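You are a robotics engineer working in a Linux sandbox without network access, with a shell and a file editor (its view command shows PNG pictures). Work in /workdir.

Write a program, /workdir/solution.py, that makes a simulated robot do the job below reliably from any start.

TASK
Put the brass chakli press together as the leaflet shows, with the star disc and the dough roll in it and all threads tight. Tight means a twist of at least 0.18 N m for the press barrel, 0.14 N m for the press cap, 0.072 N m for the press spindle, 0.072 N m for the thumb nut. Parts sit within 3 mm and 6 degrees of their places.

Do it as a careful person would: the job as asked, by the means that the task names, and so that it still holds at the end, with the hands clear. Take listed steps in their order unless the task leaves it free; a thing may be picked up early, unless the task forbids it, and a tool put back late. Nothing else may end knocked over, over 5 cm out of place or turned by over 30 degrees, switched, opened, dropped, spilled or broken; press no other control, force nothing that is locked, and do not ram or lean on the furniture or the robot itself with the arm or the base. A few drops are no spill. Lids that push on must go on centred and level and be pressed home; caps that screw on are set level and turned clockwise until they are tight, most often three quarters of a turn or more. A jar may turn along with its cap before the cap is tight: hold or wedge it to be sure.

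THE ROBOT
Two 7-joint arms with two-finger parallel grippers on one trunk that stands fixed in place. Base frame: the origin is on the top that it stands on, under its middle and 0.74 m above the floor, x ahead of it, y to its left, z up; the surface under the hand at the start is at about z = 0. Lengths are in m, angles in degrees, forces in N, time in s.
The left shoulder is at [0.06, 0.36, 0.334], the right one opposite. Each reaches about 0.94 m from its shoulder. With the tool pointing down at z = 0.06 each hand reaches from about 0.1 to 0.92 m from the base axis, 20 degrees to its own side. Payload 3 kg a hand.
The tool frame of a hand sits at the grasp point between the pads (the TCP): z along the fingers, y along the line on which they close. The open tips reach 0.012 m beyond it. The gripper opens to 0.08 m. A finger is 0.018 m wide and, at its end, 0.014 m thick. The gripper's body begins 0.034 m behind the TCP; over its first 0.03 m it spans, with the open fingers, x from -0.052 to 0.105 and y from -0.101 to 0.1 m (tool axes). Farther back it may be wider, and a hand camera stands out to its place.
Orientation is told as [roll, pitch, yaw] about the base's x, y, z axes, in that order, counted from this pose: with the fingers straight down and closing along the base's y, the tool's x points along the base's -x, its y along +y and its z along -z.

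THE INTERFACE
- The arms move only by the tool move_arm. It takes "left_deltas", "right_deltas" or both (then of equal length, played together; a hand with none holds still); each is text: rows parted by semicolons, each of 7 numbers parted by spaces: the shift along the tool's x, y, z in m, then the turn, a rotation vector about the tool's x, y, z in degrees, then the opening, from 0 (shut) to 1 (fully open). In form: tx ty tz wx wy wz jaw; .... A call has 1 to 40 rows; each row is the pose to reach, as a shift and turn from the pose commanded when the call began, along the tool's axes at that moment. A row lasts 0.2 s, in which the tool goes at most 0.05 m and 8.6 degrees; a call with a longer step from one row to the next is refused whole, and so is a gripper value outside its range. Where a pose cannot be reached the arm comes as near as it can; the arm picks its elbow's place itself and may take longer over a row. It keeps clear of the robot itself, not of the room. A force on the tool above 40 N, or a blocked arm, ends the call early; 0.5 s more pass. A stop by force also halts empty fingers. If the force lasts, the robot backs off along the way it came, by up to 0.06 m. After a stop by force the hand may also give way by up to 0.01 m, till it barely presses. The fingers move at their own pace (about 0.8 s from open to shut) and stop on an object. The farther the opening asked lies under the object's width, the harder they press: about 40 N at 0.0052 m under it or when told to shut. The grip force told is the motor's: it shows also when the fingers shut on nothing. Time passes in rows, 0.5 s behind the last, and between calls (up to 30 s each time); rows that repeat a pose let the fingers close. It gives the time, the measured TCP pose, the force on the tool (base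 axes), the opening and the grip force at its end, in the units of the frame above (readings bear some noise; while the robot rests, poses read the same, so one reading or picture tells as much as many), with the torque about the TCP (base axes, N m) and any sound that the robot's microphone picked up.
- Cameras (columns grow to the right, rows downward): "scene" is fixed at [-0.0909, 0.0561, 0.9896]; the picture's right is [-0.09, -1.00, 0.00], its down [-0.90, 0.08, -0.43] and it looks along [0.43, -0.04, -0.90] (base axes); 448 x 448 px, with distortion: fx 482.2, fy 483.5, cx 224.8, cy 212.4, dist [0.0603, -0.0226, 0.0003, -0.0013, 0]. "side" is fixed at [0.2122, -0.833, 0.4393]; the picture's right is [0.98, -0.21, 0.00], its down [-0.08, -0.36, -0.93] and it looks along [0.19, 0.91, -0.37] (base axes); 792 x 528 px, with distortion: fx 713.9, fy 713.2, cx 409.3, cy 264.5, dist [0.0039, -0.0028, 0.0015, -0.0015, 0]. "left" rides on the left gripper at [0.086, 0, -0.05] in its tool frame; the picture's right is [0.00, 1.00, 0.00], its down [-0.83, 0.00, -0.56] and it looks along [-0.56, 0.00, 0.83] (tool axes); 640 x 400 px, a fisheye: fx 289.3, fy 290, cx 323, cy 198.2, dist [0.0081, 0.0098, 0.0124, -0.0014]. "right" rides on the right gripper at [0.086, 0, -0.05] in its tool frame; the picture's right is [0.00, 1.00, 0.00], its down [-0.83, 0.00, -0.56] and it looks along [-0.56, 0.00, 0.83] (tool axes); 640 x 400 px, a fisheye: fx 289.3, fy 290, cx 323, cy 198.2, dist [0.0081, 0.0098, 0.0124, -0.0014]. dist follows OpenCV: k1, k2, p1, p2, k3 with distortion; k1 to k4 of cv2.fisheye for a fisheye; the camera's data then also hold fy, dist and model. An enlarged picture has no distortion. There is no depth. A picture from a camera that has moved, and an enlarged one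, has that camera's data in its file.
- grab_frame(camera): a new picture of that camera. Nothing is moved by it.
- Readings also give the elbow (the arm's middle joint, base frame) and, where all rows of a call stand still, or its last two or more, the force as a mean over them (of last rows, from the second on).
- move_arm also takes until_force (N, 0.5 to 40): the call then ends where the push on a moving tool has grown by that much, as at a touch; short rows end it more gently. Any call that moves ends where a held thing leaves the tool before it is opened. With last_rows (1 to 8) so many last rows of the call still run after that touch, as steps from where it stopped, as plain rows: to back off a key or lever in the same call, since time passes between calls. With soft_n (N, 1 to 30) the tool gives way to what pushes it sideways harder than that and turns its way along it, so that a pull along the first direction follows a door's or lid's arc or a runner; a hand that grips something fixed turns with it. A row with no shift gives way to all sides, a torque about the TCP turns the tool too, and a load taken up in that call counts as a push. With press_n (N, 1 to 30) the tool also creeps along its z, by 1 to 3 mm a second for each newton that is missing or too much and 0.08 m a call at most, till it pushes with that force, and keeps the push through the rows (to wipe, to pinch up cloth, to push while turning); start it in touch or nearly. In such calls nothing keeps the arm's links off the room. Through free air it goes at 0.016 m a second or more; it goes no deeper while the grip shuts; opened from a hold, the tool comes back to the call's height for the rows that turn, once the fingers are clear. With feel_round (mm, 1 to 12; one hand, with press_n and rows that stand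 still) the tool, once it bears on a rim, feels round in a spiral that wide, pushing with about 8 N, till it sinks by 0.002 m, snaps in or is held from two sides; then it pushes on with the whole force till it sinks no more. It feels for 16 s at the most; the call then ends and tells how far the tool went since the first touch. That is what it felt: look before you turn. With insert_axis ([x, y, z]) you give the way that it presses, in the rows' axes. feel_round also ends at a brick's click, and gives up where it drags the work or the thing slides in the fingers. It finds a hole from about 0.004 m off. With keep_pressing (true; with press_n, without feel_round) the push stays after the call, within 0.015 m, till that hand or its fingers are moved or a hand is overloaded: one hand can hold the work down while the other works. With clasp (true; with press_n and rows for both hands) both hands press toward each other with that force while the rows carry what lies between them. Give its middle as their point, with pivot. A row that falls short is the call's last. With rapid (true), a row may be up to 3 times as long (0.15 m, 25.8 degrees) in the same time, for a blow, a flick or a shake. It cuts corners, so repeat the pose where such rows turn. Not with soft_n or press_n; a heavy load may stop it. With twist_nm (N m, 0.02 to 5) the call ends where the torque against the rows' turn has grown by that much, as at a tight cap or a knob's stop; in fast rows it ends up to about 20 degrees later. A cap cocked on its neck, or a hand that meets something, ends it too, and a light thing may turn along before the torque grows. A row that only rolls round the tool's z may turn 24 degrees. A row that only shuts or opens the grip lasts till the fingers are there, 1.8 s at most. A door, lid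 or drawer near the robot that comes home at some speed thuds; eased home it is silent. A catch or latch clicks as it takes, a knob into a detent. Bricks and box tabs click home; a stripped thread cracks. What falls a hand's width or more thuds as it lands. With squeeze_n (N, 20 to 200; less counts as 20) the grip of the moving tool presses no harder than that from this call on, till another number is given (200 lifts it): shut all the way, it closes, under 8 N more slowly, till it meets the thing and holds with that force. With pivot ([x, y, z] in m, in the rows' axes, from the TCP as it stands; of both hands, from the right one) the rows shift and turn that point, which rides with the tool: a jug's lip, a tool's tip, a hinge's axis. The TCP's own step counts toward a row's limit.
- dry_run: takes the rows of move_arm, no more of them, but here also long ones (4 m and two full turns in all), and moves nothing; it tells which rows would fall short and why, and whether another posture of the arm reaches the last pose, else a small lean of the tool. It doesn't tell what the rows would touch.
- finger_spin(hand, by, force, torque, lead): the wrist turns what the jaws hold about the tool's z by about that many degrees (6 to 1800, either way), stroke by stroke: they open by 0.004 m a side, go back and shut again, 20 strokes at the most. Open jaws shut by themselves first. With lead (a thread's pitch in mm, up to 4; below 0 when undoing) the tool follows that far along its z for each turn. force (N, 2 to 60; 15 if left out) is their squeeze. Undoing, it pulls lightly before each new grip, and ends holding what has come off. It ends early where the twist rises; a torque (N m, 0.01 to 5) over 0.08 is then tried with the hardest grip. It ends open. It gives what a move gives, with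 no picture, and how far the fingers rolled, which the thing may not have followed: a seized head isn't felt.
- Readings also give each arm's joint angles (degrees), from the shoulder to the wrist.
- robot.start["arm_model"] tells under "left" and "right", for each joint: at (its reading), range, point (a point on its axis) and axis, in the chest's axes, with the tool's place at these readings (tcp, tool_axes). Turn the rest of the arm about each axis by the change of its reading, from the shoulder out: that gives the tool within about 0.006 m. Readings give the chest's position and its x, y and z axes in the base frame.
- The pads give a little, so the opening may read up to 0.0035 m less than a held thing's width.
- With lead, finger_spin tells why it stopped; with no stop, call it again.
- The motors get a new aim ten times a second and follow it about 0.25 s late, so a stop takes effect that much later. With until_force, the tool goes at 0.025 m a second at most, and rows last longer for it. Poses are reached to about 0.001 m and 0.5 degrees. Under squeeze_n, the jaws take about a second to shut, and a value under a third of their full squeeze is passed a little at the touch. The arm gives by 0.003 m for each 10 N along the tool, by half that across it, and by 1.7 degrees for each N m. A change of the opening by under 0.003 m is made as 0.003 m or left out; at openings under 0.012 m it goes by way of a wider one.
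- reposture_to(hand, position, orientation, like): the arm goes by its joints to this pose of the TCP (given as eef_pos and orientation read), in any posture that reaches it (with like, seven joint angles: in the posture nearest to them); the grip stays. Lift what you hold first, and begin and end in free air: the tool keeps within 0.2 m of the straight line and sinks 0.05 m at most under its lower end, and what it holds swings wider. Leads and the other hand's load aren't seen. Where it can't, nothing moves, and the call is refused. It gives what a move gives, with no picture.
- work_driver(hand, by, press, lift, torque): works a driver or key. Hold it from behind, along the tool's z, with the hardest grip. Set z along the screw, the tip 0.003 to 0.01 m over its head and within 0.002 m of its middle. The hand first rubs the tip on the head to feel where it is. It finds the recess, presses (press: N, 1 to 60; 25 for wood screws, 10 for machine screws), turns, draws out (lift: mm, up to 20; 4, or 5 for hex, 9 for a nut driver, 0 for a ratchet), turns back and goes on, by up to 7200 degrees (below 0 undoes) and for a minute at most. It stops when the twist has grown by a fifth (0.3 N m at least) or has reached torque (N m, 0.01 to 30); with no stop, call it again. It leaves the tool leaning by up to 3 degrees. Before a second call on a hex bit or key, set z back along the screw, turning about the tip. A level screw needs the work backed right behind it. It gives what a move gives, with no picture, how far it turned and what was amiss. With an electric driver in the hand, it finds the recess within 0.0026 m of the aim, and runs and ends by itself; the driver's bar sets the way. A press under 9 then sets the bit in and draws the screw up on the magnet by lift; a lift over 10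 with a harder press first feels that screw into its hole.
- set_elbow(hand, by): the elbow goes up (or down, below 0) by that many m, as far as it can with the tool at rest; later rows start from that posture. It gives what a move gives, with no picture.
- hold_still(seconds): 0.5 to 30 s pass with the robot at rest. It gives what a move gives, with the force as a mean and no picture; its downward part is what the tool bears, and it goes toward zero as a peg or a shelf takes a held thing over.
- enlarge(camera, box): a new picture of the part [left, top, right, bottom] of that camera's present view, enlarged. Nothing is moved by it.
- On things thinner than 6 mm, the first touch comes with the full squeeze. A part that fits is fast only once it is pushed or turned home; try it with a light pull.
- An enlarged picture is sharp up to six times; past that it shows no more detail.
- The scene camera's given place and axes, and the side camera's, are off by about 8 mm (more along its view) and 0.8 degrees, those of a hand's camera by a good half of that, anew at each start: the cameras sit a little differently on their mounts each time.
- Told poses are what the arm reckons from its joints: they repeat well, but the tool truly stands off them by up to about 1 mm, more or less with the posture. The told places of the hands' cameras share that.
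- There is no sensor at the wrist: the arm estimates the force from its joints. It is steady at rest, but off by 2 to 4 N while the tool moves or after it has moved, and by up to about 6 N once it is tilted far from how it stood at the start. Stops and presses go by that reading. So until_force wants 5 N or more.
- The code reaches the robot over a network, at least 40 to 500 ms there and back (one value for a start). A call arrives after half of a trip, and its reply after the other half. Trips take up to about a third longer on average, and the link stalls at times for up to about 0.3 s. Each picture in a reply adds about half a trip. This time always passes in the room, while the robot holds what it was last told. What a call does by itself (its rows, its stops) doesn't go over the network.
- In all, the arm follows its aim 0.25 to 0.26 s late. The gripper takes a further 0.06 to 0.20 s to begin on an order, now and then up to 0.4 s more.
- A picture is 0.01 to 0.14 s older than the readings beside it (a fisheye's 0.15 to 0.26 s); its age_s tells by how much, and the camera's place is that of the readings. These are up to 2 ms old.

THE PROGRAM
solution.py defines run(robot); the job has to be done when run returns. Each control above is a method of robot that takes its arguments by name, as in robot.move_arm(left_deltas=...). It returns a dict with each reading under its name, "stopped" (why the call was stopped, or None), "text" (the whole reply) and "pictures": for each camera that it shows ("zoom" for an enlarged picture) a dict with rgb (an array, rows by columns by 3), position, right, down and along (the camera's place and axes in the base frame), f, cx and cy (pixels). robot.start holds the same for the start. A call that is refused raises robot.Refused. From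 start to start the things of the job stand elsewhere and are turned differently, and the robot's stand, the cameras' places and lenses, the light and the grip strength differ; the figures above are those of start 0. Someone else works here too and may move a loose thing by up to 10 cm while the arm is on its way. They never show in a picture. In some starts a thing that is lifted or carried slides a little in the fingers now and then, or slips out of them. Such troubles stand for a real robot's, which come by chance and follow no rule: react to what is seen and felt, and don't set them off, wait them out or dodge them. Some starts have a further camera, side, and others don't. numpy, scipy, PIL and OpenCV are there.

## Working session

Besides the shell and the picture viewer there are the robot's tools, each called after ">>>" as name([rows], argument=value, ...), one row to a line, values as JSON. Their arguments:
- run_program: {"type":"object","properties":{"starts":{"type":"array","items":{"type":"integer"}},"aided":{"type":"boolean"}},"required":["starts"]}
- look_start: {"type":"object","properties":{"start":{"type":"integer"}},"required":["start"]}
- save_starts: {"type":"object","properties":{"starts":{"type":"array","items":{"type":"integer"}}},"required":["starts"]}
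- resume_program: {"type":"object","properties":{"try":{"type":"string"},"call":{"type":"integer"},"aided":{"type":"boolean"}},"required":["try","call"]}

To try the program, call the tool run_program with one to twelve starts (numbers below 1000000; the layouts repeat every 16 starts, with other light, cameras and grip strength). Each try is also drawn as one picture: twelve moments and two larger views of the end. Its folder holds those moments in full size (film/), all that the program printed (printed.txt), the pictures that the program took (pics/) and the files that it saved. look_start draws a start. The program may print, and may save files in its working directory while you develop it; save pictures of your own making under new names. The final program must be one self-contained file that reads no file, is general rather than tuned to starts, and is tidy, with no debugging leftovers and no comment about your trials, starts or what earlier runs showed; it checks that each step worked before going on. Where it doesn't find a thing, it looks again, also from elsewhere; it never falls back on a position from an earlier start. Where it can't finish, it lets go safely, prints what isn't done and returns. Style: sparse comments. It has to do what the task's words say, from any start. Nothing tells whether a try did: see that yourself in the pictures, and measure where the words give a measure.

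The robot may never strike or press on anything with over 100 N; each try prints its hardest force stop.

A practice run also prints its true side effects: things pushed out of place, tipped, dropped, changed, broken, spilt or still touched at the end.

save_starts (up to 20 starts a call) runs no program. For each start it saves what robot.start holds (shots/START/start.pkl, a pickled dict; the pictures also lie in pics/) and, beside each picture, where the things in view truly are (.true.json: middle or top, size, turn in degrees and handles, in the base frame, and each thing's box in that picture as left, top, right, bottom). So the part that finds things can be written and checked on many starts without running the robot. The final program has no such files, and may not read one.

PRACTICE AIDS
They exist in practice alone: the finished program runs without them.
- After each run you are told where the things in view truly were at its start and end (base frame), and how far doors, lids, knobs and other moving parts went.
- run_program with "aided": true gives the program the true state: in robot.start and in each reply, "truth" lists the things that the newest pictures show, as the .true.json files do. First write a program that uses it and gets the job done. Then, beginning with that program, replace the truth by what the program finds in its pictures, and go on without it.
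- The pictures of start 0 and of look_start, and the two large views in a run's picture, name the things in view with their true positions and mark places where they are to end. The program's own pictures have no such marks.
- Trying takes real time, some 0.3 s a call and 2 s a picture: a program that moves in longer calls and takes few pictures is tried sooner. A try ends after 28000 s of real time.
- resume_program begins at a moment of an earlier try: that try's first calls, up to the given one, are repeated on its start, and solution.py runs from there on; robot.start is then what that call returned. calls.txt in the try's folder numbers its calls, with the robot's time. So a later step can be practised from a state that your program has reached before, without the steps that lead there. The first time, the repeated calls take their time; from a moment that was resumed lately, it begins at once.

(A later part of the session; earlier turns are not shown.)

```bash
cd /workdir && sed -n '/CHECKPOINT barrel/,/CHECKPOINT piston/p' runs/048_start1/log.txt | grep -v "view [0-9]*$\|^>>\|fit(\|reposture\|hold_still.*g0\.[0-9]" | cut -c1-230
```

```text
CHECKPOINT barrel call 225 t 329.2
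TRUTH ring [291, 132] t0 z[0, 14] | star disc [291, 133] t0 z[3, 5] | dough roll [249, 357] t0 z[8, 58] | piston [290, 432] t0 z[8, 41] | crank [227, -101] t0 z[8, 51] | barrel [291, 132] t0 z[5, 95] | cap [238, 6] t0 z[8, 35] | s
<< plan_pick 0.2s dough roll foot [249.2 357.    6.5] lean 0.3 axis [-0.001  0.005  1.   ] head 0.0 q 0.96 | pick right cost 1.2 around 165 slant 0 open 56
<< likely_hand 0.2s 
   #226 move_arm 1 rows to 0 0 0 0 0 0 1  -> r t330.4 p[0.2894, 0.1337, 0.1651] o[0.2, -0.2, -19.8] F[-1.2, 0.8, -2.4] Tz-0.00 gap0.0800 g0.0 q[66, 13, -1, 128, 0, 38, 85]  
<< inspect 0.7s dough roll foot [248.9 357.2   7.3] lean 0.0 axis [-0. -0.  1.] head -0.0 q 1.00
<< plan_pick 0.1s dough roll foot [248.9 357.2   7.3] lean 0.0 axis [-0. -0.  1.] head -0.0 q 1.00 | pick right cost 1.2 around 165 slant 0 open 56
   #233 move_arm 1 rows to 0 0 0 0 0 0 0.69  -> r t340.3 p[0.2622, 0.3193, 0.2415] o[-7.5, 0.5, 151.1] F[-2.3, -0.4, -1.5] Tz0.22 gap0.0561 g0.0 q[60, 30, 16, 93, -13, 52, -70]  
   #237 move_arm 9 rows to 0 0.0005 0.0409 -0.1 0.1 -0.3 0.69 {'until_force': 8.0} -> r t345.7 p[0.2487, 0.3567, 0.0645] o[0.0, -0.1, 165.4] F[0.0, -0.4, -0.4] Tz0.08 gap0.0561 g0.1 q[47, 64, 42, 73, -44, 59, -70]  
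   #238 move_arm 3 rows to 0 -0.0002 0.0059 0 0.1 0.2 0.69 {'until_force': 8.0} -> r t346.9 p[0.2489, 0.3565, 0.0585] o[0.0, -0.1, 165.4] F[0.6, -0.7, -1.0] Tz-0.19 gap0.0561 g0.1 q[47, 65, 42, 73, -44, 59, -70]  
   #239 move_arm 2 rows to -0.0002 -0.0005 0.0029 0 0.1 0.2 0.69 {'until_force': 8.0} -> r t347.9 p[0.2491, 0.3575, 0.0562] o[0.2, 0.3, 164.9] F[-0.5, -0.5, -0.7] Tz-0.04 gap0.0561 g0.0 q[48, 65, 41, 72, -44, 59, -70]  
   #240 move_arm 1 rows to 0 0 0 0 0 0 0.42  -> r t349.1 p[0.2491, 0.3577, 0.0567] o[0.1, 0.3, 164.9] F[-0.4, -0.4, 2.2] Tz0.20 gap0.0279 g15.6 q[48, 65, 41, 72, -44, 59, -70] STOP in row 1 (right hand): the held thing left the to
   #242 move_arm 1 rows to 0 0 0 0 0 0 0.39  -> r t351.1 p[0.249, 0.3577, 0.0566] o[0.1, 0.3, 164.9] F[-0.7, 1.0, 0.9] Tz0.12 gap0.0295 g5.5 q[48, 65, 41, 72, -44, 59, -70] STOP in row 1 (right hand): the held thing left the tool;
   #243 hold_still  {'seconds': 0.5} -> r t352.1 p[0.249, 0.3577, 0.0565] o[0.1, 0.3, 164.9] F[-0.8, 1.2, 1.1] Tz0.11 gap0.0295 g5.6 q[48, 65, 41, 72, -44, 59, -70]  
   #244 move_arm 2 rows to 0.0001 0 -0.012 0 0 0 0.39  -> r t353.1 p[0.249, 0.3573, 0.0685] o[0.1, 0.3, 164.9] F[-0.4, 1.6, -1.5] Tz0.17 gap0.0295 g5.8 q[47, 64, 42, 73, -44, 60, -70]  
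   #245 move_arm 4 rows to 0.0003 0.0001 -0.058 0 0 0 0.39  -> r t354.5 p[0.2494, 0.3576, 0.1265] o[0.1, 0.3, 164.9] F[-1.3, 0.7, -1.7] Tz0.08 gap0.0295 g6.0 q[46, 58, 44, 74, -41, 64, -71]  
<< pick_up 0.2s 
<< fetch 1.2s 
   #247 hold_still  {'seconds': 0.5} -> r t358.1 p[0.2895, 0.1335, 0.222] o[0.0, 0.4, 119.9] F[-1.0, 0.4, -3.0] Tz0.12 gap0.0295 g6.0 q[40, 8, 26, 126, -5, 46, -51]  
   #250 hold_still  {'seconds': 0.5} -> r t363.0 p[0.2897, 0.1334, 0.2218] o[-0.4, -0.2, 0.2] F[-2.3, 0.5, -1.8] Tz-0.02 gap0.0295 g5.4 q[47, 8, 18, 126, -4, 46, 68]  
<< measure_load 0.2s dough roll foot [ 0.   0.1 48.6] lean 179.7 axis [ 0.005  0.002 -1.   ] head -15.3 q 1.00
<< locate_press 0.1s press      foot [290.6 132.4  -0.3] lean 0.0 axis [-0. -0.  1.] head -1.5 q 0.78
<< aim 0.6s 
<< wind_for 0.0s 
   #253 move_arm 13 rows to -0.0009 -0.0004 0.0605 -0.5 0.5 -0 0.39 {'until_force': 8.0} -> r t367.6 p[0.2915, 0.133, 0.1614] o[0.0, 0.0, -7.0] F[-0.5, 0.8, -1.2] Tz-0.04 gap0.0295 g5.5 q[48, 14, 17, 128, -7, 38, 77]  
   #254 move_arm 4 rows to 0.0003 -0.0006 0.0068 -0.1 0.3 0.1 0.39 {'until_force': 8.0} -> r t369.0 p[0.291, 0.1327, 0.1545] o[0.3, 0.6, -7.0] F[-0.4, 1.9, -1.0] Tz-0.05 gap0.0295 g6.4 q[48, 15, 17, 128, -6, 37, 76]  
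   #255 move_arm 2 rows to -0 -0.0006 0.0029 0.2 -0.3 0.1 0.39 {'until_force': 8.0} -> r t370.0 p[0.2902, 0.1314, 0.1516] o[-0.2, 0.4, -7.5] F[-0.8, 2.2, -1.1] Tz0.04 gap0.0295 g5.6 q[48, 16, 17, 128, -7, 37, 77]  
   #256 hold_still  {'seconds': 0.5} -> r t371.1 p[0.2902, 0.1313, 0.1516] o[-0.2, 0.4, -7.5] F[-0.7, 2.3, -1.3] Tz0.04 gap0.0295 g5.2 q[48, 16, 17, 128, -7, 37, 77]  
<< measure_load 0.1s dough roll foot [ 0.2 -0.2 48.6] lean 179.7 axis [ 0.005  0.002 -1.   ] head -15.3 q 1.00
   #258 move_arm 2 rows to -0.0003 0.0006 0.0021 -0.3 -0.1 0 0.39 {'until_force': 6.0} -> r t372.4 p[0.2908, 0.1322, 0.1495] o[0.5, 0.2, -7.5] F[-1.5, 1.8, -1.7] Tz0.05 gap0.0295 g5.6 q[48, 16, 16, 129, -7, 36, 77]  
   #259 move_arm 2 rows to -0.0002 0.0003 0.0029 0.4 0.1 0 0.39 {'until_force': 6.0} -> r t373.4 p[0.2911, 0.1323, 0.1462] o[-0.2, 0.4, -7.5] F[-1.8, 1.0, -1.1] Tz-0.01 gap0.0295 g5.9 q[48, 16, 16, 128, -7, 36, 77]  
<< come_down 0.3s 
   #260 move_arm 6 rows to -0.0002 0.0003 0.0295 -0.3 -0.1 0 0.39 {'until_force': 5.0} -> r t375.2 p[0.291, 0.1324, 0.1168] o[0.4, 0.2, -7.5] F[-1.8, 1.6, 0.2] Tz0.01 gap0.0295 g5.5 q[49, 20, 15, 129, -9, 32, 79]  
   #261 move_arm 4 rows to -0.0001 0 0.0061 0.3 0.1 0 0.39 {'until_force': 5.0} -> r t376.6 p[0.2914, 0.1324, 0.1113] o[-0.1, 0.0, -7.6] F[-0.6, 0.9, -0.3] Tz0.01 gap0.0295 g6.0 q[49, 21, 15, 128, -10, 32, 79]  
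   #262 move_arm 3 rows to 0.0003 0.0001 0.0036 -0.2 0.3 -0.1 0.39 {'until_force': 5.0} -> r t377.8 p[0.2909, 0.1325, 0.1074] o[0.1, 0.7, -7.0] F[-0.9, 1.0, -0.5] Tz0.07 gap0.0295 g5.4 q[49, 21, 15, 128, -9, 32, 78]  
   #263 move_arm 1 rows to 0 0 0 0 0 0 0.47  -> r t378.8 p[0.291, 0.1326, 0.1075] o[0.1, 0.7, -7.0] F[-0.9, 1.0, 0.1] Tz0.08 gap0.0375 g0.0 q[49, 21, 15, 128, -9, 32, 78]  
<< drop_in 0.0s 
<< put_on 2.1s 
   #264 move_arm 1 rows to 0 0 0 0 0 0 0.62  -> r t379.8 p[0.291, 0.1326, 0.1074] o[0.1, 0.7, -7.0] F[-0.8, 1.0, 0.2] Tz0.07 gap0.0496 g0.1 q[49, 21, 15, 128, -9, 32, 78]  
   #265 move_arm 4 rows to 0 0 -0.06 0 0 0 0.62  -> r t381.2 p[0.2919, 0.1324, 0.1679] o[0.2, 0.7, -7.0] F[-0.6, 2.4, -2.1] Tz0.05 gap0.0496 g0.1 q[47, 14, 17, 128, -5, 39, 75]  
<< back_off 0.0s 
<< examine 0.3s dough roll foot [290.6 132.4   3. ] lean 0.0 axis [0. 0. 1.] head 0.0 q 0.53
<< at_home 0.0s 
<< complete 2.4s 
CHECKPOINT dough call 272 t 391.8
TRUTH ring [291, 132] t0 z[0, 14] | star disc [291, 133] t0 z[3, 5] | dough roll [291, 133] t0 z[5, 55] | piston [290, 432] t0 z[8, 41] | crank [227, -101] t0 z[8, 51] | barrel [291, 132] t0 z[5, 95] | cap [238, 6] t0 z[8, 35] | s
<< plan_pick 6.2s piston     foot [290.4 432.3   7.1] lean 0.7 axis [ 0.007 -0.01   1.   ] head 0.0 q 0.94 | pick right cost 2.7 around 120 slant -15 open 30
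<< likely_hand 6.2s 
   #273 move_arm 1 rows to 0 0 0 0 0 0 1  -> r t399.2 p[0.2913, 0.1324, 0.1649] o[0.1, 0.1, 20.2] F[-0.8, 1.4, -0.9] Tz0.23 gap0.0800 g0.1 q[53, 14, 12, 128, -4, 38, 48]  
<< inspect 0.8s piston     foot [289.4 431.9   9.2] lean 0.0 axis [-0. -0.  1.] head -0.0 q 1.00
<< plan_pick 4.6s piston     foot [289.4 431.9   9.2] lean 0.0 axis [-0. -0.  1.] head -0.0 q 1.00 | pick right cost 1.9 around 120 slant -15 open 30
   #280 move_arm 1 rows to 0 0 0 0 0 0 0.38  -> r t414.8 p[0.2955, 0.366, 0.2183] o[-18.2, 6.5, 177.7] F[-0.5, 0.0, -1.4] Tz0.31 gap0.0295 g0.0 q[58, 37, 18, 89, -19, 36, -96]  
   #284 move_arm 9 rows to 0.0003 0 0.0412 -0.06 -0 -0.21 0.38 {'until_force': 8.0} -> r t420.4 p[0.2908, 0.4285, 0.0439] o[0.1, -14.9, 120.1] F[-0.2, 1.4, -1.0] Tz0.05 gap0.0295 g0.0 q[65, 73, 13, 48, -1, 50, -51]  
   #285 move_arm 3 rows to -0.0005 -0.0004 0.0055 0.04 -0.1 -0.21 0.38 {'until_force': 8.0} -> r t421.6 p[0.2905, 0.4306, 0.0395] o[0.0, -15.0, 120.1] F[-0.1, 0.9, -0.9] Tz-0.11 gap0.0295 g0.1 q[66, 74, 13, 46, -1, 51, -51]  
   #286 move_arm 3 rows to 0.0001 0.0002 0.0037 -0.06 -0 -0.21 0.38 {'until_force': 8.0} -> r t422.7 p[0.29, 0.4313, 0.0355] o[0.0, -15.0, 120.6] F[0.3, 0.7, -2.1] Tz0.09 gap0.0295 g0.1 q[66, 75, 13, 45, -1, 51, -52]  
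   #287 move_arm 1 rows to 0 0 0 0 0 0 0  -> r t424.1 p[0.2902, 0.4313, 0.0356] o[0.0, -15.0, 120.6] F[0.3, -0.2, -2.0] Tz0.03 gap0.0130 g43.0 q[66, 75, 13, 45, -2, 51, -52]  
   #288 move_arm 3 rows to -0.0031 0 -0.0116 0 0 0 0  -> r t425.3 p[0.2897, 0.4311, 0.048] o[0.0, -15.0, 120.6] F[-0.8, 0.5, -3.5] Tz0.24 gap0.0130 g42.7 q[66, 73, 14, 47, -2, 51, -51]  
   #289 move_arm 4 rows to -0.015 0 -0.056 0 0 0 0  -> r t426.7 p[0.2901, 0.4309, 0.1052] o[0.1, -14.9, 120.5] F[-0.3, -0.3, -2.9] Tz0.09 gap0.0130 g42.8 q[65, 66, 14, 51, -2, 54, -50]  
<< pick_up 0.1s 
   #291 hold_still  {'seconds': 0.5} -> r t430.1 p[0.2504, 0.2993, 0.0846] o[0.0, -15.0, 119.9] F[-0.2, 0.6, -2.7] Tz0.11 gap0.0130 g43.0 q[56, 41, 18, 103, 0, 28, -52]  
<< measure_load 0.1s piston     foot [ 6.3  0.2 26. ] lean 164.8 axis [-0.262 -0.    -0.965] head -60.6 q 0.83
   #293 move_arm 9 rows to 0.0103 -0.0002 0.0389 -0.09 -0.2 -0.36 0 {'until_force': 6.0} -> r t432.7 p[0.2505, 0.3, 0.0445] o[0.0, -15.0, 120.4] F[-0.7, -0.2, -2.4] Tz0.10 gap0.0130 g42.9 q[57, 46, 17, 101, 0, 25, -52]  
   #294 move_arm 4 rows to 0.0019 0.0002 0.0059 0.04 -0.2 0.12 0 {'until_force': 6.0} -> r t434.1 p[0.2502, 0.299, 0.0383] o[-0.1, -15.5, 120.4] F[-0.8, 0.7, -1.1] Tz0.05 gap0.0130 g42.8 q[56, 47, 17, 102, 0, 24, -53]  
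   #295 move_arm 3 rows to 0.0006 -0.0005 0.0029 -0.06 0.3 0.12 0 {'until_force': 6.0} -> r t435.3 p[0.2515, 0.2994, 0.0355] o[0.0, -15.0, 119.8] F[-1.1, 0.9, -1.1] Tz0.08 gap0.0130 g43.1 q[57, 47, 17, 101, -1, 24, -52]  
   #296 move_arm 1 rows to 0 0 0 0 0 0 0.34  -> r t436.4 p[0.2509, 0.2994, 0.0358] o[0.0, -15.0, 120.4] F[-1.0, 0.4, -1.5] Tz0.07 gap0.0270 g0.1 q[57, 47, 17, 101, -1, 24, -52]  
   #297 move_arm 4 rows to 0 0 -0.05 0 0 0 0.34  -> r t437.9 p[0.2572, 0.288, 0.0839] o[0.0, -15.0, 120.4] F[0.5, 0.5, -1.4] Tz0.03 gap0.0270 g0.1 q[54, 40, 19, 105, 0, 27, -53]  
<< let_down 0.0s 
<< set_down 0.1s 
<< plan_pick 0.1s piston     foot [251.  299.9   8. ] lean 0.0 axis [-0.  0.  1.] head 0.0 q 0.83 | pick right cost 0.5 around 120 slant 0 open 30
<< likely_hand 0.1s 
   #298 move_arm 1 rows to 0 0 0 0 0 0 1  -> r t439.4 p[0.2572, 0.2882, 0.0838] o[0.0, -15.0, 120.4] F[0.3, 0.3, -1.1] Tz0.09 gap0.0794 g0.1 q[54, 40, 19, 105, 0, 27, -53]  
<< inspect 0.5s piston     foot [250.1 300.    9.4] lean 0.0 axis [ 0. -0.  1.] head 0.0 q 0.99
<< plan_pick 0.1s piston     foot [250.1 300.    9.4] lean 0.0 axis [ 0. -0.  1.] head 0.0 q 0.99 | pick right cost 0.5 around 120 slant 0 open 30
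   #305 move_arm 1 rows to 0 0 0 0 0 0 0.38  -> r t448.6 p[0.238, 0.2622, 0.2261] o[7.4, 0.4, 28.9] F[-0.2, -0.7, -2.3] Tz0.17 gap0.0301 g0.0 q[58, 22, 16, 108, 0, 46, 44]  
   #310 move_arm 9 rows to -0.0001 -0.0006 0.0413 0.2 -0.1 0.01 0.38 {'until_force': 8.0} -> r t456.0 p[0.2503, 0.3005, 0.0468] o[0.2, 0.1, 120.1] F[-0.1, 0.5, -2.4] Tz0.09 gap0.0301 g0.1 q[63, 48, 12, 92, -13, 42, -38]  
   #311 move_arm 3 rows to 0.0002 0.0004 0.0056 0.2 -0.1 0.01 0.38 {'until_force': 8.0} -> r t457.2 p[0.2504, 0.3002, 0.0411] o[-0.4, -0.3, 120.1] F[0.4, 0.8, -2.2] Tz-0.00 gap0.0301 g0.0 q[64, 48, 12, 93, -14, 40, -38]  
   #312 move_arm 2 rows to 0 0.0005 0.0029 -0.4 0.3 0.01 0.38 {'until_force': 8.0} -> r t458.2 p[0.25, 0.3004, 0.0387] o[0.1, 0.0, 120.1] F[-0.1, 1.7, -2.2] Tz0.07 gap0.0301 g0.0 q[64, 48, 12, 92, -14, 41, -38]  
   #313 move_arm 1 rows to 0 0 0 0 0 0 0  -> r t459.4 p[0.25, 0.3004, 0.0386] o[0.1, 0.0, 120.1] F[-0.1, 2.0, -2.3] Tz0.07 gap0.0130 g43.0 q[64, 48, 12, 92, -14, 41, -38]  
   #314 move_arm 3 rows to 0 0 -0.012 0 0 0 0  -> r t460.6 p[0.2494, 0.2997, 0.0501] o[0.2, 0.1, 120.1] F[-0.3, 1.0, -3.2] Tz0.12 gap0.0130 g42.8 q[63, 47, 12, 93, -13, 42, -38]  
   #315 move_arm 4 rows to 0.0001 0.0002 -0.058 0 0 0 0  -> r t461.9 p[0.2492, 0.2995, 0.1081] o[0.2, 0.0, 120.1] F[-0.7, 0.7, -3.0] Tz0.13 gap0.0130 g43.4 q[62, 41, 14, 94, -12, 47, -39]  
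<< pick_up 0.2s 
<< fetch 12.8s 
   #317 hold_still  {'seconds': 0.5} -> r t464.8 p[0.2905, 0.1326, 0.1918] o[0.2, 0.1, 120.1] F[-0.8, 0.1, -0.8] Tz0.04 gap0.0127 g42.7 q[48, 11, 17, 128, -5, 42, -52]  
   #320 hold_still  {'seconds': 0.5} -> r t469.7 p[0.2902, 0.1324, 0.1918] o[-0.1, 0.0, 0.3] F[-0.3, 1.4, -0.9] Tz-0.04 gap0.0127 g43.2 q[57, 10, 8, 128, -2, 42, 66]  
<< measure_load 0.1s piston     foot [ 0.6  0.1 33.9] lean 179.8 axis [-0.004 -0.    -1.   ] head -60.0 q 0.67
<< locate_press 0.0s press      foot [290.4 132.3   0.2] lean 0.0 axis [-0.  0.  1.] head -0.2 q 0.66
<< aim 0.4s 
<< wind_for 0.0s 
   #323 move_arm 10 rows to -0.0006 -0.0003 0.0456 -0.09 -0.23 0 0 {'until_force': 8.0} -> r t473.6 p[0.291, 0.1317, 0.1457] o[-0.1, 0.0, 6.2] F[-0.8, 0.4, -1.7] Tz0.02 gap0.0127 g42.8 q[57, 16, 8, 129, -4, 36, 61]  
   #324 move_arm 3 rows to 0 0.0003 0.0058 -0.09 -0.23 -0.1 0 {'until_force': 8.0} -> r t474.8 p[0.2906, 0.1323, 0.1403] o[0.0, -0.5, 6.7] F[-0.8, 0.1, -1.2] Tz-0.09 gap0.0127 g43.1 q[57, 16, 8, 129, -4, 35, 62]  
   #325 move_arm 3 rows to -0.0003 -0.0001 0.0034 0.01 0.27 0.4 0 {'until_force': 8.0} -> r t476.0 p[0.2906, 0.1327, 0.137] o[0.0, 0.0, 6.2] F[-0.9, 1.1, -1.9] Tz0.10 gap0.0127 g42.8 q[57, 17, 8, 129, -4, 35, 62]  
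   #326 hold_still  {'seconds': 0.5} -> r t477.1 p[0.2908, 0.1326, 0.1367] o[0.0, 0.0, 6.2] F[-0.8, 0.9, -1.8] Tz0.09 gap0.0127 g42.9 q[57, 17, 8, 129, -4, 35, 62]  
<< measure_load 0.0s piston     foot [ 1.3  0.1 35.9] lean 179.8 axis [ 0.003  0.001 -1.   ] head -60.0 q 0.64
   #328 move_arm 3 rows to -0.001 -0.0004 0.0028 -0.06 0.2 0 0 {'until_force': 6.0} -> r t478.5 p[0.292, 0.132, 0.1339] o[0.0, 0.0, 6.2] F[-0.9, 1.2, -2.6] Tz0.02 gap0.0127 g42.7 q[57, 17, 8, 129, -4, 34, 62]  
<< come_down 0.1s 
   #329 move_arm 4 rows to 0.0001 0.0002 0.0172 -0.06 0.2 0 0 {'until_force': 5.0} -> r t479.9 p[0.2921, 0.1321, 0.1165] o[0.0, 0.0, 6.2] F[-0.1, 1.7, -1.1] Tz0.07 gap0.0127 g43.0 q[57, 19, 8, 129, -5, 32, 62]  
   #330 move_arm 3 rows to 0.0002 0.0001 0.0058 -0.06 0.2 0 0 {'until_force': 5.0} -> r t481.2 p[0.2919, 0.132, 0.1104] o[0.4, 0.6, 6.2] F[-0.5, 0.1, -1.8] Tz0.06 gap0.0127 g42.7 q[56, 20, 8, 129, -4, 31, 61]  
   #331 move_arm 2 rows to 0 0.0003 0.0027 0.34 -0.4 -0 0 {'until_force': 5.0} -> r t482.2 p[0.2916, 0.1329, 0.1078] o[0.0, 0.0, 6.2] F[0.2, 0.3, -2.0] Tz0.03 gap0.0127 g43.0 q[57, 21, 7, 128, -5, 31, 62]  
   #332 move_arm 1 rows to 0 0 0 0 0 0 0.26  -> r t483.2 p[0.2916, 0.1329, 0.1078] o[0.0, 0.0, 6.2] F[-0.1, 0.2, -1.6] Tz-0.05 gap0.0208 g0.2 q[57, 21, 7, 128, -5, 31, 62]  
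<< drop_in 0.0s 
<< put_on 13.3s 
   #333 move_arm 1 rows to 0 0 0 0 0 0 0.41  -> r t484.2 p[0.2916, 0.1329, 0.1078] o[0.0, 0.0, 6.2] F[0.0, 0.2, -1.9] Tz-0.05 gap0.0329 g0.1 q[57, 21, 7, 128, -5, 31, 62]  
   #334 move_arm 4 rows to 0 0 -0.06 0 0 0 0.41  -> r t485.6 p[0.291, 0.1327, 0.1685] o[0.0, -0.1, 6.3] F[-1.4, 2.0, -1.5] Tz0.06 gap0.0329 g0.0 q[56, 13, 9, 128, -3, 39, 61]  
<< back_off 0.0s 
<< examine 0.2s piston     foot [290.4 132.3  55.1] lean 0.0 axis [0. 0. 1.] head 0.0 q 0.43
<< at_home 0.0s 
<< complete 13.6s 
CHECKPOINT piston call 341 t 495.9
```

```bash
cd /workdir && sed -n '/#36[5-9] /,/#416 /p' runs/048_start1/log.txt | grep -v "view [0-9]*$\|^>>" | cut -c1-230 | head -75
```

```text
   #365 reposture_to   -> r t534.7 p[0.2906, 0.1322, 0.2064] o[-0.5, 0.2, -133.9] F[-0.4, -0.4, -2.9] Tz0.14 gap0.0208 g43.4 q[48, 9, 17, 128, -3, 43, -159]  
<< wind_for 0.0s 
   #366 move_arm 14 rows to 0.0001 0.0002 0.0675 -0.61 -0.29 0 0 {'until_force': 8.0} -> r t538.1 p[0.2904, 0.1322, 0.1386] o[-0.2, 0.0, -133.7] F[-0.6, 0.2, -2.3] Tz-0.08 gap0.0208 g42.9 q[52, 17, 13, 129, -6, 35, -157]  
   #367 move_arm 3 rows to 0.0003 -0.0002 0.0057 -0.31 -0.09 0.2 0 {'until_force': 8.0} -> r t539.3 p[0.2907, 0.1329, 0.1327] o[0.3, -0.2, -133.7] F[-0.2, 0.2, -1.8] Tz0.09 gap0.0208 g42.8 q[52, 18, 13, 128, -7, 35, -156]  
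   #368 move_arm 2 rows to -0.0002 -0 0.0028 0.19 0.11 0.2 0 {'until_force': 8.0} -> r t540.3 p[0.2903, 0.133, 0.1303] o[0.3, -0.2, -134.2] F[-0.8, 0.9, -2.7] Tz0.09 gap0.0208 g43.0 q[52, 18, 13, 128, -7, 34, -156]  
   #369 hold_still  {'seconds': 0.5} -> r t541.3 p[0.2904, 0.1329, 0.1304] o[0.3, -0.2, -134.2] F[-0.8, 1.0, -2.4] Tz0.10 gap0.0208 g43.1 q[52, 18, 13, 128, -7, 34, -156]  
      fit(come_down) press      foot [289.9 132.   -0.2] lean 0.0 axis [0. 0. 1.] head -0.5 q 0.67
      fit(measure_load) cap        foot [-0.3  0.1 26.9] lean 179.7 axis [-0.005  0.002 -1.   ] head -59.8 q 0.81
      fit(measure_load) cap        foot [-0.3  0.2 26.9] lean 179.7 axis [-0.005  0.002 -1.   ] head -59.8 q 0.81
      fit(measure_load) cap        foot [-2.1  0.1 31.4] lean 179.8 axis [ 0.003  0.002 -1.   ] head -59.8 q 0.31
      fit(measure_load) cap        foot [-3.2  0.  38.1] lean 179.5 axis [ 0.009  0.002 -1.   ] head -59.8 q 0.25
<< measure_load 0.1s cap        foot [-0.3  0.1 26.9] lean 179.7 axis [-0.005  0.002 -1.   ] head -59.8 q 0.81
   #371 move_arm 2 rows to 0 0.0001 0.0026 0.21 -0.08 -0 0 {'until_force': 6.0} -> r t542.6 p[0.2906, 0.1326, 0.128] o[-0.2, 0.0, -134.2] F[-0.5, 1.0, -2.8] Tz-0.00 gap0.0208 g43.5 q[52, 18, 13, 129, -7, 34, -156]  
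   #372 move_arm 3 rows to 0.0001 -0.0001 0.0031 -0.29 -0.28 0 0 {'until_force': 6.0} -> r t543.8 p[0.2906, 0.1335, 0.1248] o[0.3, -0.2, -134.2] F[-0.3, 1.1, -2.1] Tz-0.04 gap0.0208 g42.7 q[52, 19, 13, 128, -8, 34, -156]  
<< come_down 0.2s 
   #373 move_arm 1 rows to -0.0001 0.0001 0.004 0.21 -0.08 -0 0 {'until_force': 6.0} -> r t544.6 p[0.2907, 0.133, 0.1207] o[0.0, -0.7, -134.2] F[-0.9, 0.1, -2.0] Tz0.10 gap0.0208 g43.4 q[52, 20, 13, 128, -7, 34, -156]  
   #374 move_arm 3 rows to -0.0001 0 0.0059 -0.09 0.42 0 0 {'until_force': 6.0} -> r t545.8 p[0.2904, 0.1327, 0.1161] o[0.1, -0.3, -134.1] F[-0.3, -1.4, 1.3] Tz0.06 gap0.0208 g43.4 q[52, 20, 13, 128, -8, 33, -155]  
   #375 move_arm 3 rows to 0.0002 0.0001 0.0042 0.01 0.02 0.1 0 {'until_force': 6.0} -> r t547.0 p[0.2905, 0.1326, 0.1161] o[0.1, -0.2, -134.1] F[-0.4, -0.6, 0.1] Tz0.14 gap0.0208 g42.9 q[52, 20, 13, 128, -8, 33, -155] STOP in row
<< set_on 0.0s 
   #376 move_arm 32 rows to -0.0004 -0 0 -0.42 0.21 -120 0 {'press_n': 12, 'soft_n': 2} -> r t554.0 p[0.2897, 0.1323, 0.1148] o[0.1, 0.0, -14.2] F[0.5, 3.4, 9.0] Tz0.04 gap0.0208 g43.2 q[87, 21, -22, 128, 14, 32, 69]  
   #377 move_arm 1 rows to 0 0 0 0 0 0 0.41  -> r t555.6 p[0.2897, 0.1323, 0.1147] o[0.0, 0.0, -14.2] F[0.1, 1.1, -0.4] Tz-0.01 gap0.0325 g0.1 q[87, 21, -22, 128, 14, 33, 69]  
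   #378 move_arm 1 rows to 0 0 -0.0058 0 0 0 0.41  -> r t556.4 p[0.2893, 0.131, 0.1148] o[0.0, 0.0, -14.2] F[0.1, 1.4, -1.4] Tz0.07 gap0.0325 g0.0 q[87, 21, -22, 129, 14, 32, 69]  
<< start_thread 0.0s 
   #379 move_arm 11 rows to 0 0 0 0 0 125.6 0.41  -> r t559.2 p[0.2898, 0.1308, 0.1152] o[0.2, 0.1, -139.6] F[-0.3, -2.1, -0.6] Tz0.13 gap0.0325 g0.1 q[46, 20, 18, 129, -12, 32, -147]  
   #380 move_arm 1 rows to 0.0015 -0.0008 0.0005 0.2 -0.1 -0 0.41  -> r t560.0 p[0.2902, 0.132, 0.1143] o[0.0, -0.5, -140.0] F[-0.3, -1.7, -1.0] Tz0.17 gap0.0325 g0.1 q[46, 21, 18, 128, -11, 33, -147]  
   #381 move_arm 1 rows to 0 0 0 0 0 0 0  -> r t561.2 p[0.29, 0.1321, 0.1143] o[0.0, -0.4, -140.0] F[-0.3, -1.6, -0.6] Tz0.19 gap0.0217 g43.1 q[46, 21, 18, 128, -11, 33, -147]  
   #382 move_arm 14 rows to 0 0 0 -0 -0 -120 0 {'press_n': 12, 'soft_n': 2} -> r t565.0 p[0.291, 0.1327, 0.1125] o[-0.6, 0.8, -19.7] F[1.0, -1.3, 13.1] Tz0.10 gap0.0217 g43.0 q[82, 21, -17, 128, 12, 33, 76]  
   #383 move_arm 1 rows to 0 0 0 0 0 0 0.42  -> r t566.4 p[0.2909, 0.1326, 0.1124] o[-0.5, 0.8, -19.7] F[0.6, 1.7, -1.3] Tz0.05 gap0.0338 g0.1 q[82, 21, -17, 128, 12, 33, 76]  
   #384 move_arm 1 rows to 0 0 -0.0058 0 0 0 0.42  -> r t567.2 p[0.2898, 0.1315, 0.1122] o[-1.4, 0.7, -19.8] F[0.5, 2.4, -0.5] Tz0.13 gap0.0338 g0.7 q[82, 21, -17, 128, 12, 34, 76]  
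   #385 move_arm 11 rows to 0 0 0 0 0 118.8 0.42  -> r t570.0 p[0.2894, 0.1315, 0.1126] o[0.0, -1.5, -138.2] F[1.2, 0.4, 1.8] Tz0.08 gap0.0335 g0.0 q[40, 22, 24, 128, -15, 35, -147]  
   #386 move_arm 1 rows to 0.002 0.0002 -0.0008 0 1.5 0 0.42  -> r t570.8 p[0.2907, 0.1323, 0.1124] o[0.2, 0.0, -138.4] F[-0.9, 0.7, -0.4] Tz0.23 gap0.0338 g0.1 q[41, 22, 24, 128, -16, 33, -146]  
   #387 move_arm 1 rows to 0 0 0 0 0 0 0  -> r t572.0 p[0.2905, 0.1325, 0.1125] o[0.2, 0.1, -138.4] F[-1.8, 1.9, -0.7] Tz0.06 gap0.0208 g43.4 q[41, 22, 23, 128, -16, 33, -145]  
   #388 move_arm 12 rows to 0 0 0 -0 -0 -170 0 {'press_n': 12, 'soft_n': 2} -> r t575.3 p[0.2907, 0.1328, 0.1113] o[-0.1, -0.1, 31.7] F[-2.1, -1.1, 12.7] Tz0.20 gap0.0208 g42.7 q[71, 20, -6, 129, 4, 32, 31]  
   #389 move_arm 1 rows to 0 0 0 0 0 0 0.41  -> r t576.7 p[0.2906, 0.1324, 0.1113] o[0.0, 0.0, 31.7] F[-1.2, 0.1, 0.0] Tz0.15 gap0.0325 g0.1 q[71, 20, -6, 129, 4, 31, 31]  
   #390 move_arm 1 rows to 0 0 -0.0058 0 0 0 0.41  -> r t577.5 p[0.2896, 0.1308, 0.1114] o[0.0, 0.0, 31.7] F[-0.8, 0.1, -0.1] Tz0.18 gap0.0325 g0.0 q[71, 20, -6, 129, 4, 31, 31]  
   #391 move_arm 9 rows to 0 0 0 0 0 164.3 0.41  -> r t579.9 p[0.2904, 0.1316, 0.1123] o[0.2, 0.0, -132.3] F[0.6, -1.8, 4.0] Tz0.07 gap0.0325 g0.2 q[36, 22, 28, 128, -19, 33, -150]  
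   #392 move_arm 2 rows to 0 0 0 0 0 30 0.41  -> r t580.9 p[0.2887, 0.1313, 0.112] o[0.0, -0.2, -162.7] F[-0.3, 2.6, 1.1] Tz0.09 gap0.0329 g1.5 q[41, 21, 23, 129, -15, 33, -122]  
   #393 move_arm 2 rows to 0 0 0 0 0 30 0.41  -> r t581.9 p[0.2892, 0.1315, 0.1119] o[0.3, 0.0, 166.9] F[-1.4, 1.9, -0.2] Tz0.07 gap0.0329 g0.8 q[46, 21, 18, 128, -12, 32, -94]  
   #394 move_arm 2 rows to 0 0 0 0 0 30 0.41  -> r t582.9 p[0.2895, 0.1312, 0.1119] o[0.1, 0.1, 137.1] F[-0.9, 2.9, 1.8] Tz0.03 gap0.0329 g0.1 q[51, 20, 14, 129, -9, 32, -66]  
   #395 move_arm 2 rows to 0 0 0 0 0 30 0.41  -> r t583.9 p[0.2892, 0.1316, 0.1117] o[0.0, 0.2, 107.0] F[-1.6, 3.4, 2.5] Tz0.07 gap0.0325 g0.1 q[58, 20, 7, 129, -5, 32, -39]  
   #396 move_arm 2 rows to 0 0 0 0 0 30 0.41  -> r t584.9 p[0.2893, 0.1307, 0.1116] o[0.1, 0.3, 77.0] F[-3.7, 0.6, 2.7] Tz0.19 gap0.0325 g0.0 q[62, 20, 3, 129, -2, 32, -11]  
   #397 move_arm 2 rows to 0 0 0 0 0 30 0.41  -> r t586.0 p[0.2895, 0.1311, 0.1114] o[0.0, 0.2, 46.9] F[-1.0, 2.3, 3.5] Tz0.15 gap0.0325 g0.0 q[67, 20, -2, 129, 1, 32, 17]  
   #398 move_arm 2 rows to 0 0 0 0 0 30 0.41  -> r t586.9 p[0.2889, 0.1316, 0.1111] o[-0.1, 0.2, 16.9] F[-1.2, 2.5, 2.2] Tz0.09 gap0.0329 g0.9 q[72, 20, -6, 129, 4, 32, 45]  
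   #399 move_arm 2 rows to 0 0 0 0 0 30 0.41  -> r t587.9 p[0.2896, 0.1308, 0.1112] o[-0.3, 0.2, -13.4] F[0.0, 0.5, -2.1] Tz0.13 gap0.0329 g0.3 q[78, 20, -13, 129, 9, 32, 72]  
TWIST P0 -0.103
<< feel_twist 0.0s 
   #400 move_arm 11 rows to 0 0 0 0 0 123 0.41  -> r t590.8 p[0.2899, 0.1312, 0.1121] o[0.3, -0.1, -135.5] F[0.8, 0.7, 1.7] Tz0.15 gap0.0325 g0.0 q[37, 22, 27, 128, -19, 33, -146]  
   #401 move_arm 1 rows to 0.0017 -0.0006 0.0001 0.3 0.1 0 0.41  -> r t591.5 p[0.29, 0.1321, 0.1123] o[0.1, -0.2, -135.8] F[-1.1, -1.7, 3.1] Tz-0.02 gap0.0325 g0.1 q[36, 22, 28, 128, -19, 34, -146]  
   #402 move_arm 1 rows to 0 0 0 0 0 0 0  -> r t592.8 p[0.2901, 0.1325, 0.1123] o[0.1, -0.2, -135.7] F[-1.1, -0.9, 4.7] Tz0.06 gap0.0208 g43.3 q[36, 22, 28, 128, -19, 34, -146]  
   #403 move_arm 4 rows to 0 0 0 0 0 30 0 {'press_n': 24, 'soft_n': 2} -> r t594.2 p[0.2898, 0.1331, 0.1119] o[0.0, 0.2, -165.6] F[-1.3, -1.1, 23.7] Tz0.24 gap0.0208 g42.8 q[42, 22, 22, 128, -15, 32, -119]  
   #404 move_arm 4 rows to 0 0 0 0 0 30 0 {'press_n': 24, 'soft_n': 2} -> r t595.5 p[0.2898, 0.1334, 0.1117] o[0.0, 0.2, 164.3] F[-0.7, -0.5, 20.6] Tz0.07 gap0.0208 g43.7 q[47, 21, 18, 128, -12, 32, -91]  
   #405 move_arm 4 rows to 0 0 0 0 0 30 0 {'press_n': 24, 'soft_n': 2} -> r t597.0 p[0.2902, 0.1335, 0.1115] o[0.0, 0.2, 134.4] F[-2.9, -1.1, 22.9] Tz0.04 gap0.0208 g42.8 q[52, 21, 13, 128, -9, 32, -63]  
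   #406 move_arm 4 rows to 0 0 0 0 0 30 0 {'press_n': 24, 'soft_n': 2} -> r t598.4 p[0.2905, 0.1336, 0.1113] o[0.0, 0.2, 104.2] F[0.5, 3.1, 22.7] Tz0.01 gap0.0208 g43.2 q[57, 20, 8, 128, -5, 32, -35]  
   #407 move_arm 4 rows to 0 0 0 0 0 30 0 {'press_n': 24, 'soft_n': 2} -> r t599.7 p[0.2908, 0.1339, 0.1113] o[0.0, 0.2, 74.4] F[1.5, 0.4, 25.3] Tz0.12 gap0.0208 g42.7 q[62, 20, 3, 128, -2, 32, -8]  
   #408 move_arm 4 rows to 0 0 0 0 0 30 0 {'press_n': 24, 'soft_n': 2} -> r t601.1 p[0.2911, 0.1337, 0.1111] o[0.0, 0.2, 44.2] F[1.1, 0.8, 22.8] Tz0.08 gap0.0208 g43.6 q[67, 20, -2, 128, 1, 32, 20]  
   #409 move_arm 4 rows to 0 0 0 0 0 30 0 {'press_n': 24, 'soft_n': 2} -> r t602.5 p[0.2913, 0.1334, 0.111] o[0.0, 0.0, 14.2] F[-1.9, 0.2, 25.8] Tz0.03 gap0.0208 g43.1 q[72, 20, -6, 128, 4, 32, 48]  
   #410 move_arm 4 rows to 0 0 0 0 0 30 0 {'press_n': 24, 'soft_n': 2} -> r t604.0 p[0.291, 0.1329, 0.1106] o[0.0, 0.0, -15.7] F[-0.2, 2.4, 22.6] Tz0.03 gap0.0208 g43.2 q[77, 20, -11, 128, 8, 32, 75]  
TWIST P24 -0.078
<< feel_twist 0.0s 
   #411 move_arm 1 rows to 0 0 0 0 0 0 0.41  -> r t605.8 p[0.2908, 0.1319, 0.1107] o[0.0, 0.0, -15.6] F[-1.5, 1.2, -2.3] Tz0.17 gap0.0329 g0.0 q[77, 20, -11, 129, 8, 32, 75]  
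   #412 move_arm 1 rows to 0 0 -0.0106 0 0 0 0.41  -> r t606.6 p[0.2904, 0.1311, 0.111] o[-0.4, 0.1, -16.2] F[0.6, 3.9, 0.3] Tz0.06 gap0.0332 g1.4 q[77, 20, -12, 129, 8, 32, 76]  
   #413 move_arm 11 rows to 0 0 0 0 0 119.2 0.41  -> r t609.4 p[0.2897, 0.1315, 0.1122] o[0.1, -0.3, -134.8] F[-0.7, 2.2, 5.1] Tz0.09 gap0.0329 g0.3 q[34, 23, 30, 128, -20, 34, -146]  
   #414 move_arm 1 rows to 0.0019 -0.0001 0.0002 0.1 0.3 0 0.41  -> r t610.2 p[0.2897, 0.1315, 0.1122] o[0.0, -0.2, -134.9] F[-2.0, 0.2, 5.4] Tz0.09 gap0.0329 g1.0 q[34, 23, 30, 128, -20, 34, -146]  
   #415 move_arm 1 rows to 0 0 0 0 0 0 0  -> r t611.4 p[0.29, 0.1323, 0.1121] o[0.0, 0.0, -134.9] F[-1.6, 0.0, 6.0] Tz0.21 gap0.0208 g42.6 q[34, 23, 30, 128, -21, 34, -146]  
   #416 move_arm 4 rows to 0 0 0 0 0 30 0 {'press_n': 24, 'soft_n': 2} -> r t612.8 p[0.2905, 0.132, 0.1119] o[0.0, 0.0, -164.8] F[-2.7, -3.5, 21.9] Tz0.07 gap0.0208 g42.9 q[39, 22, 25, 128, -17, 33, -118]  
```

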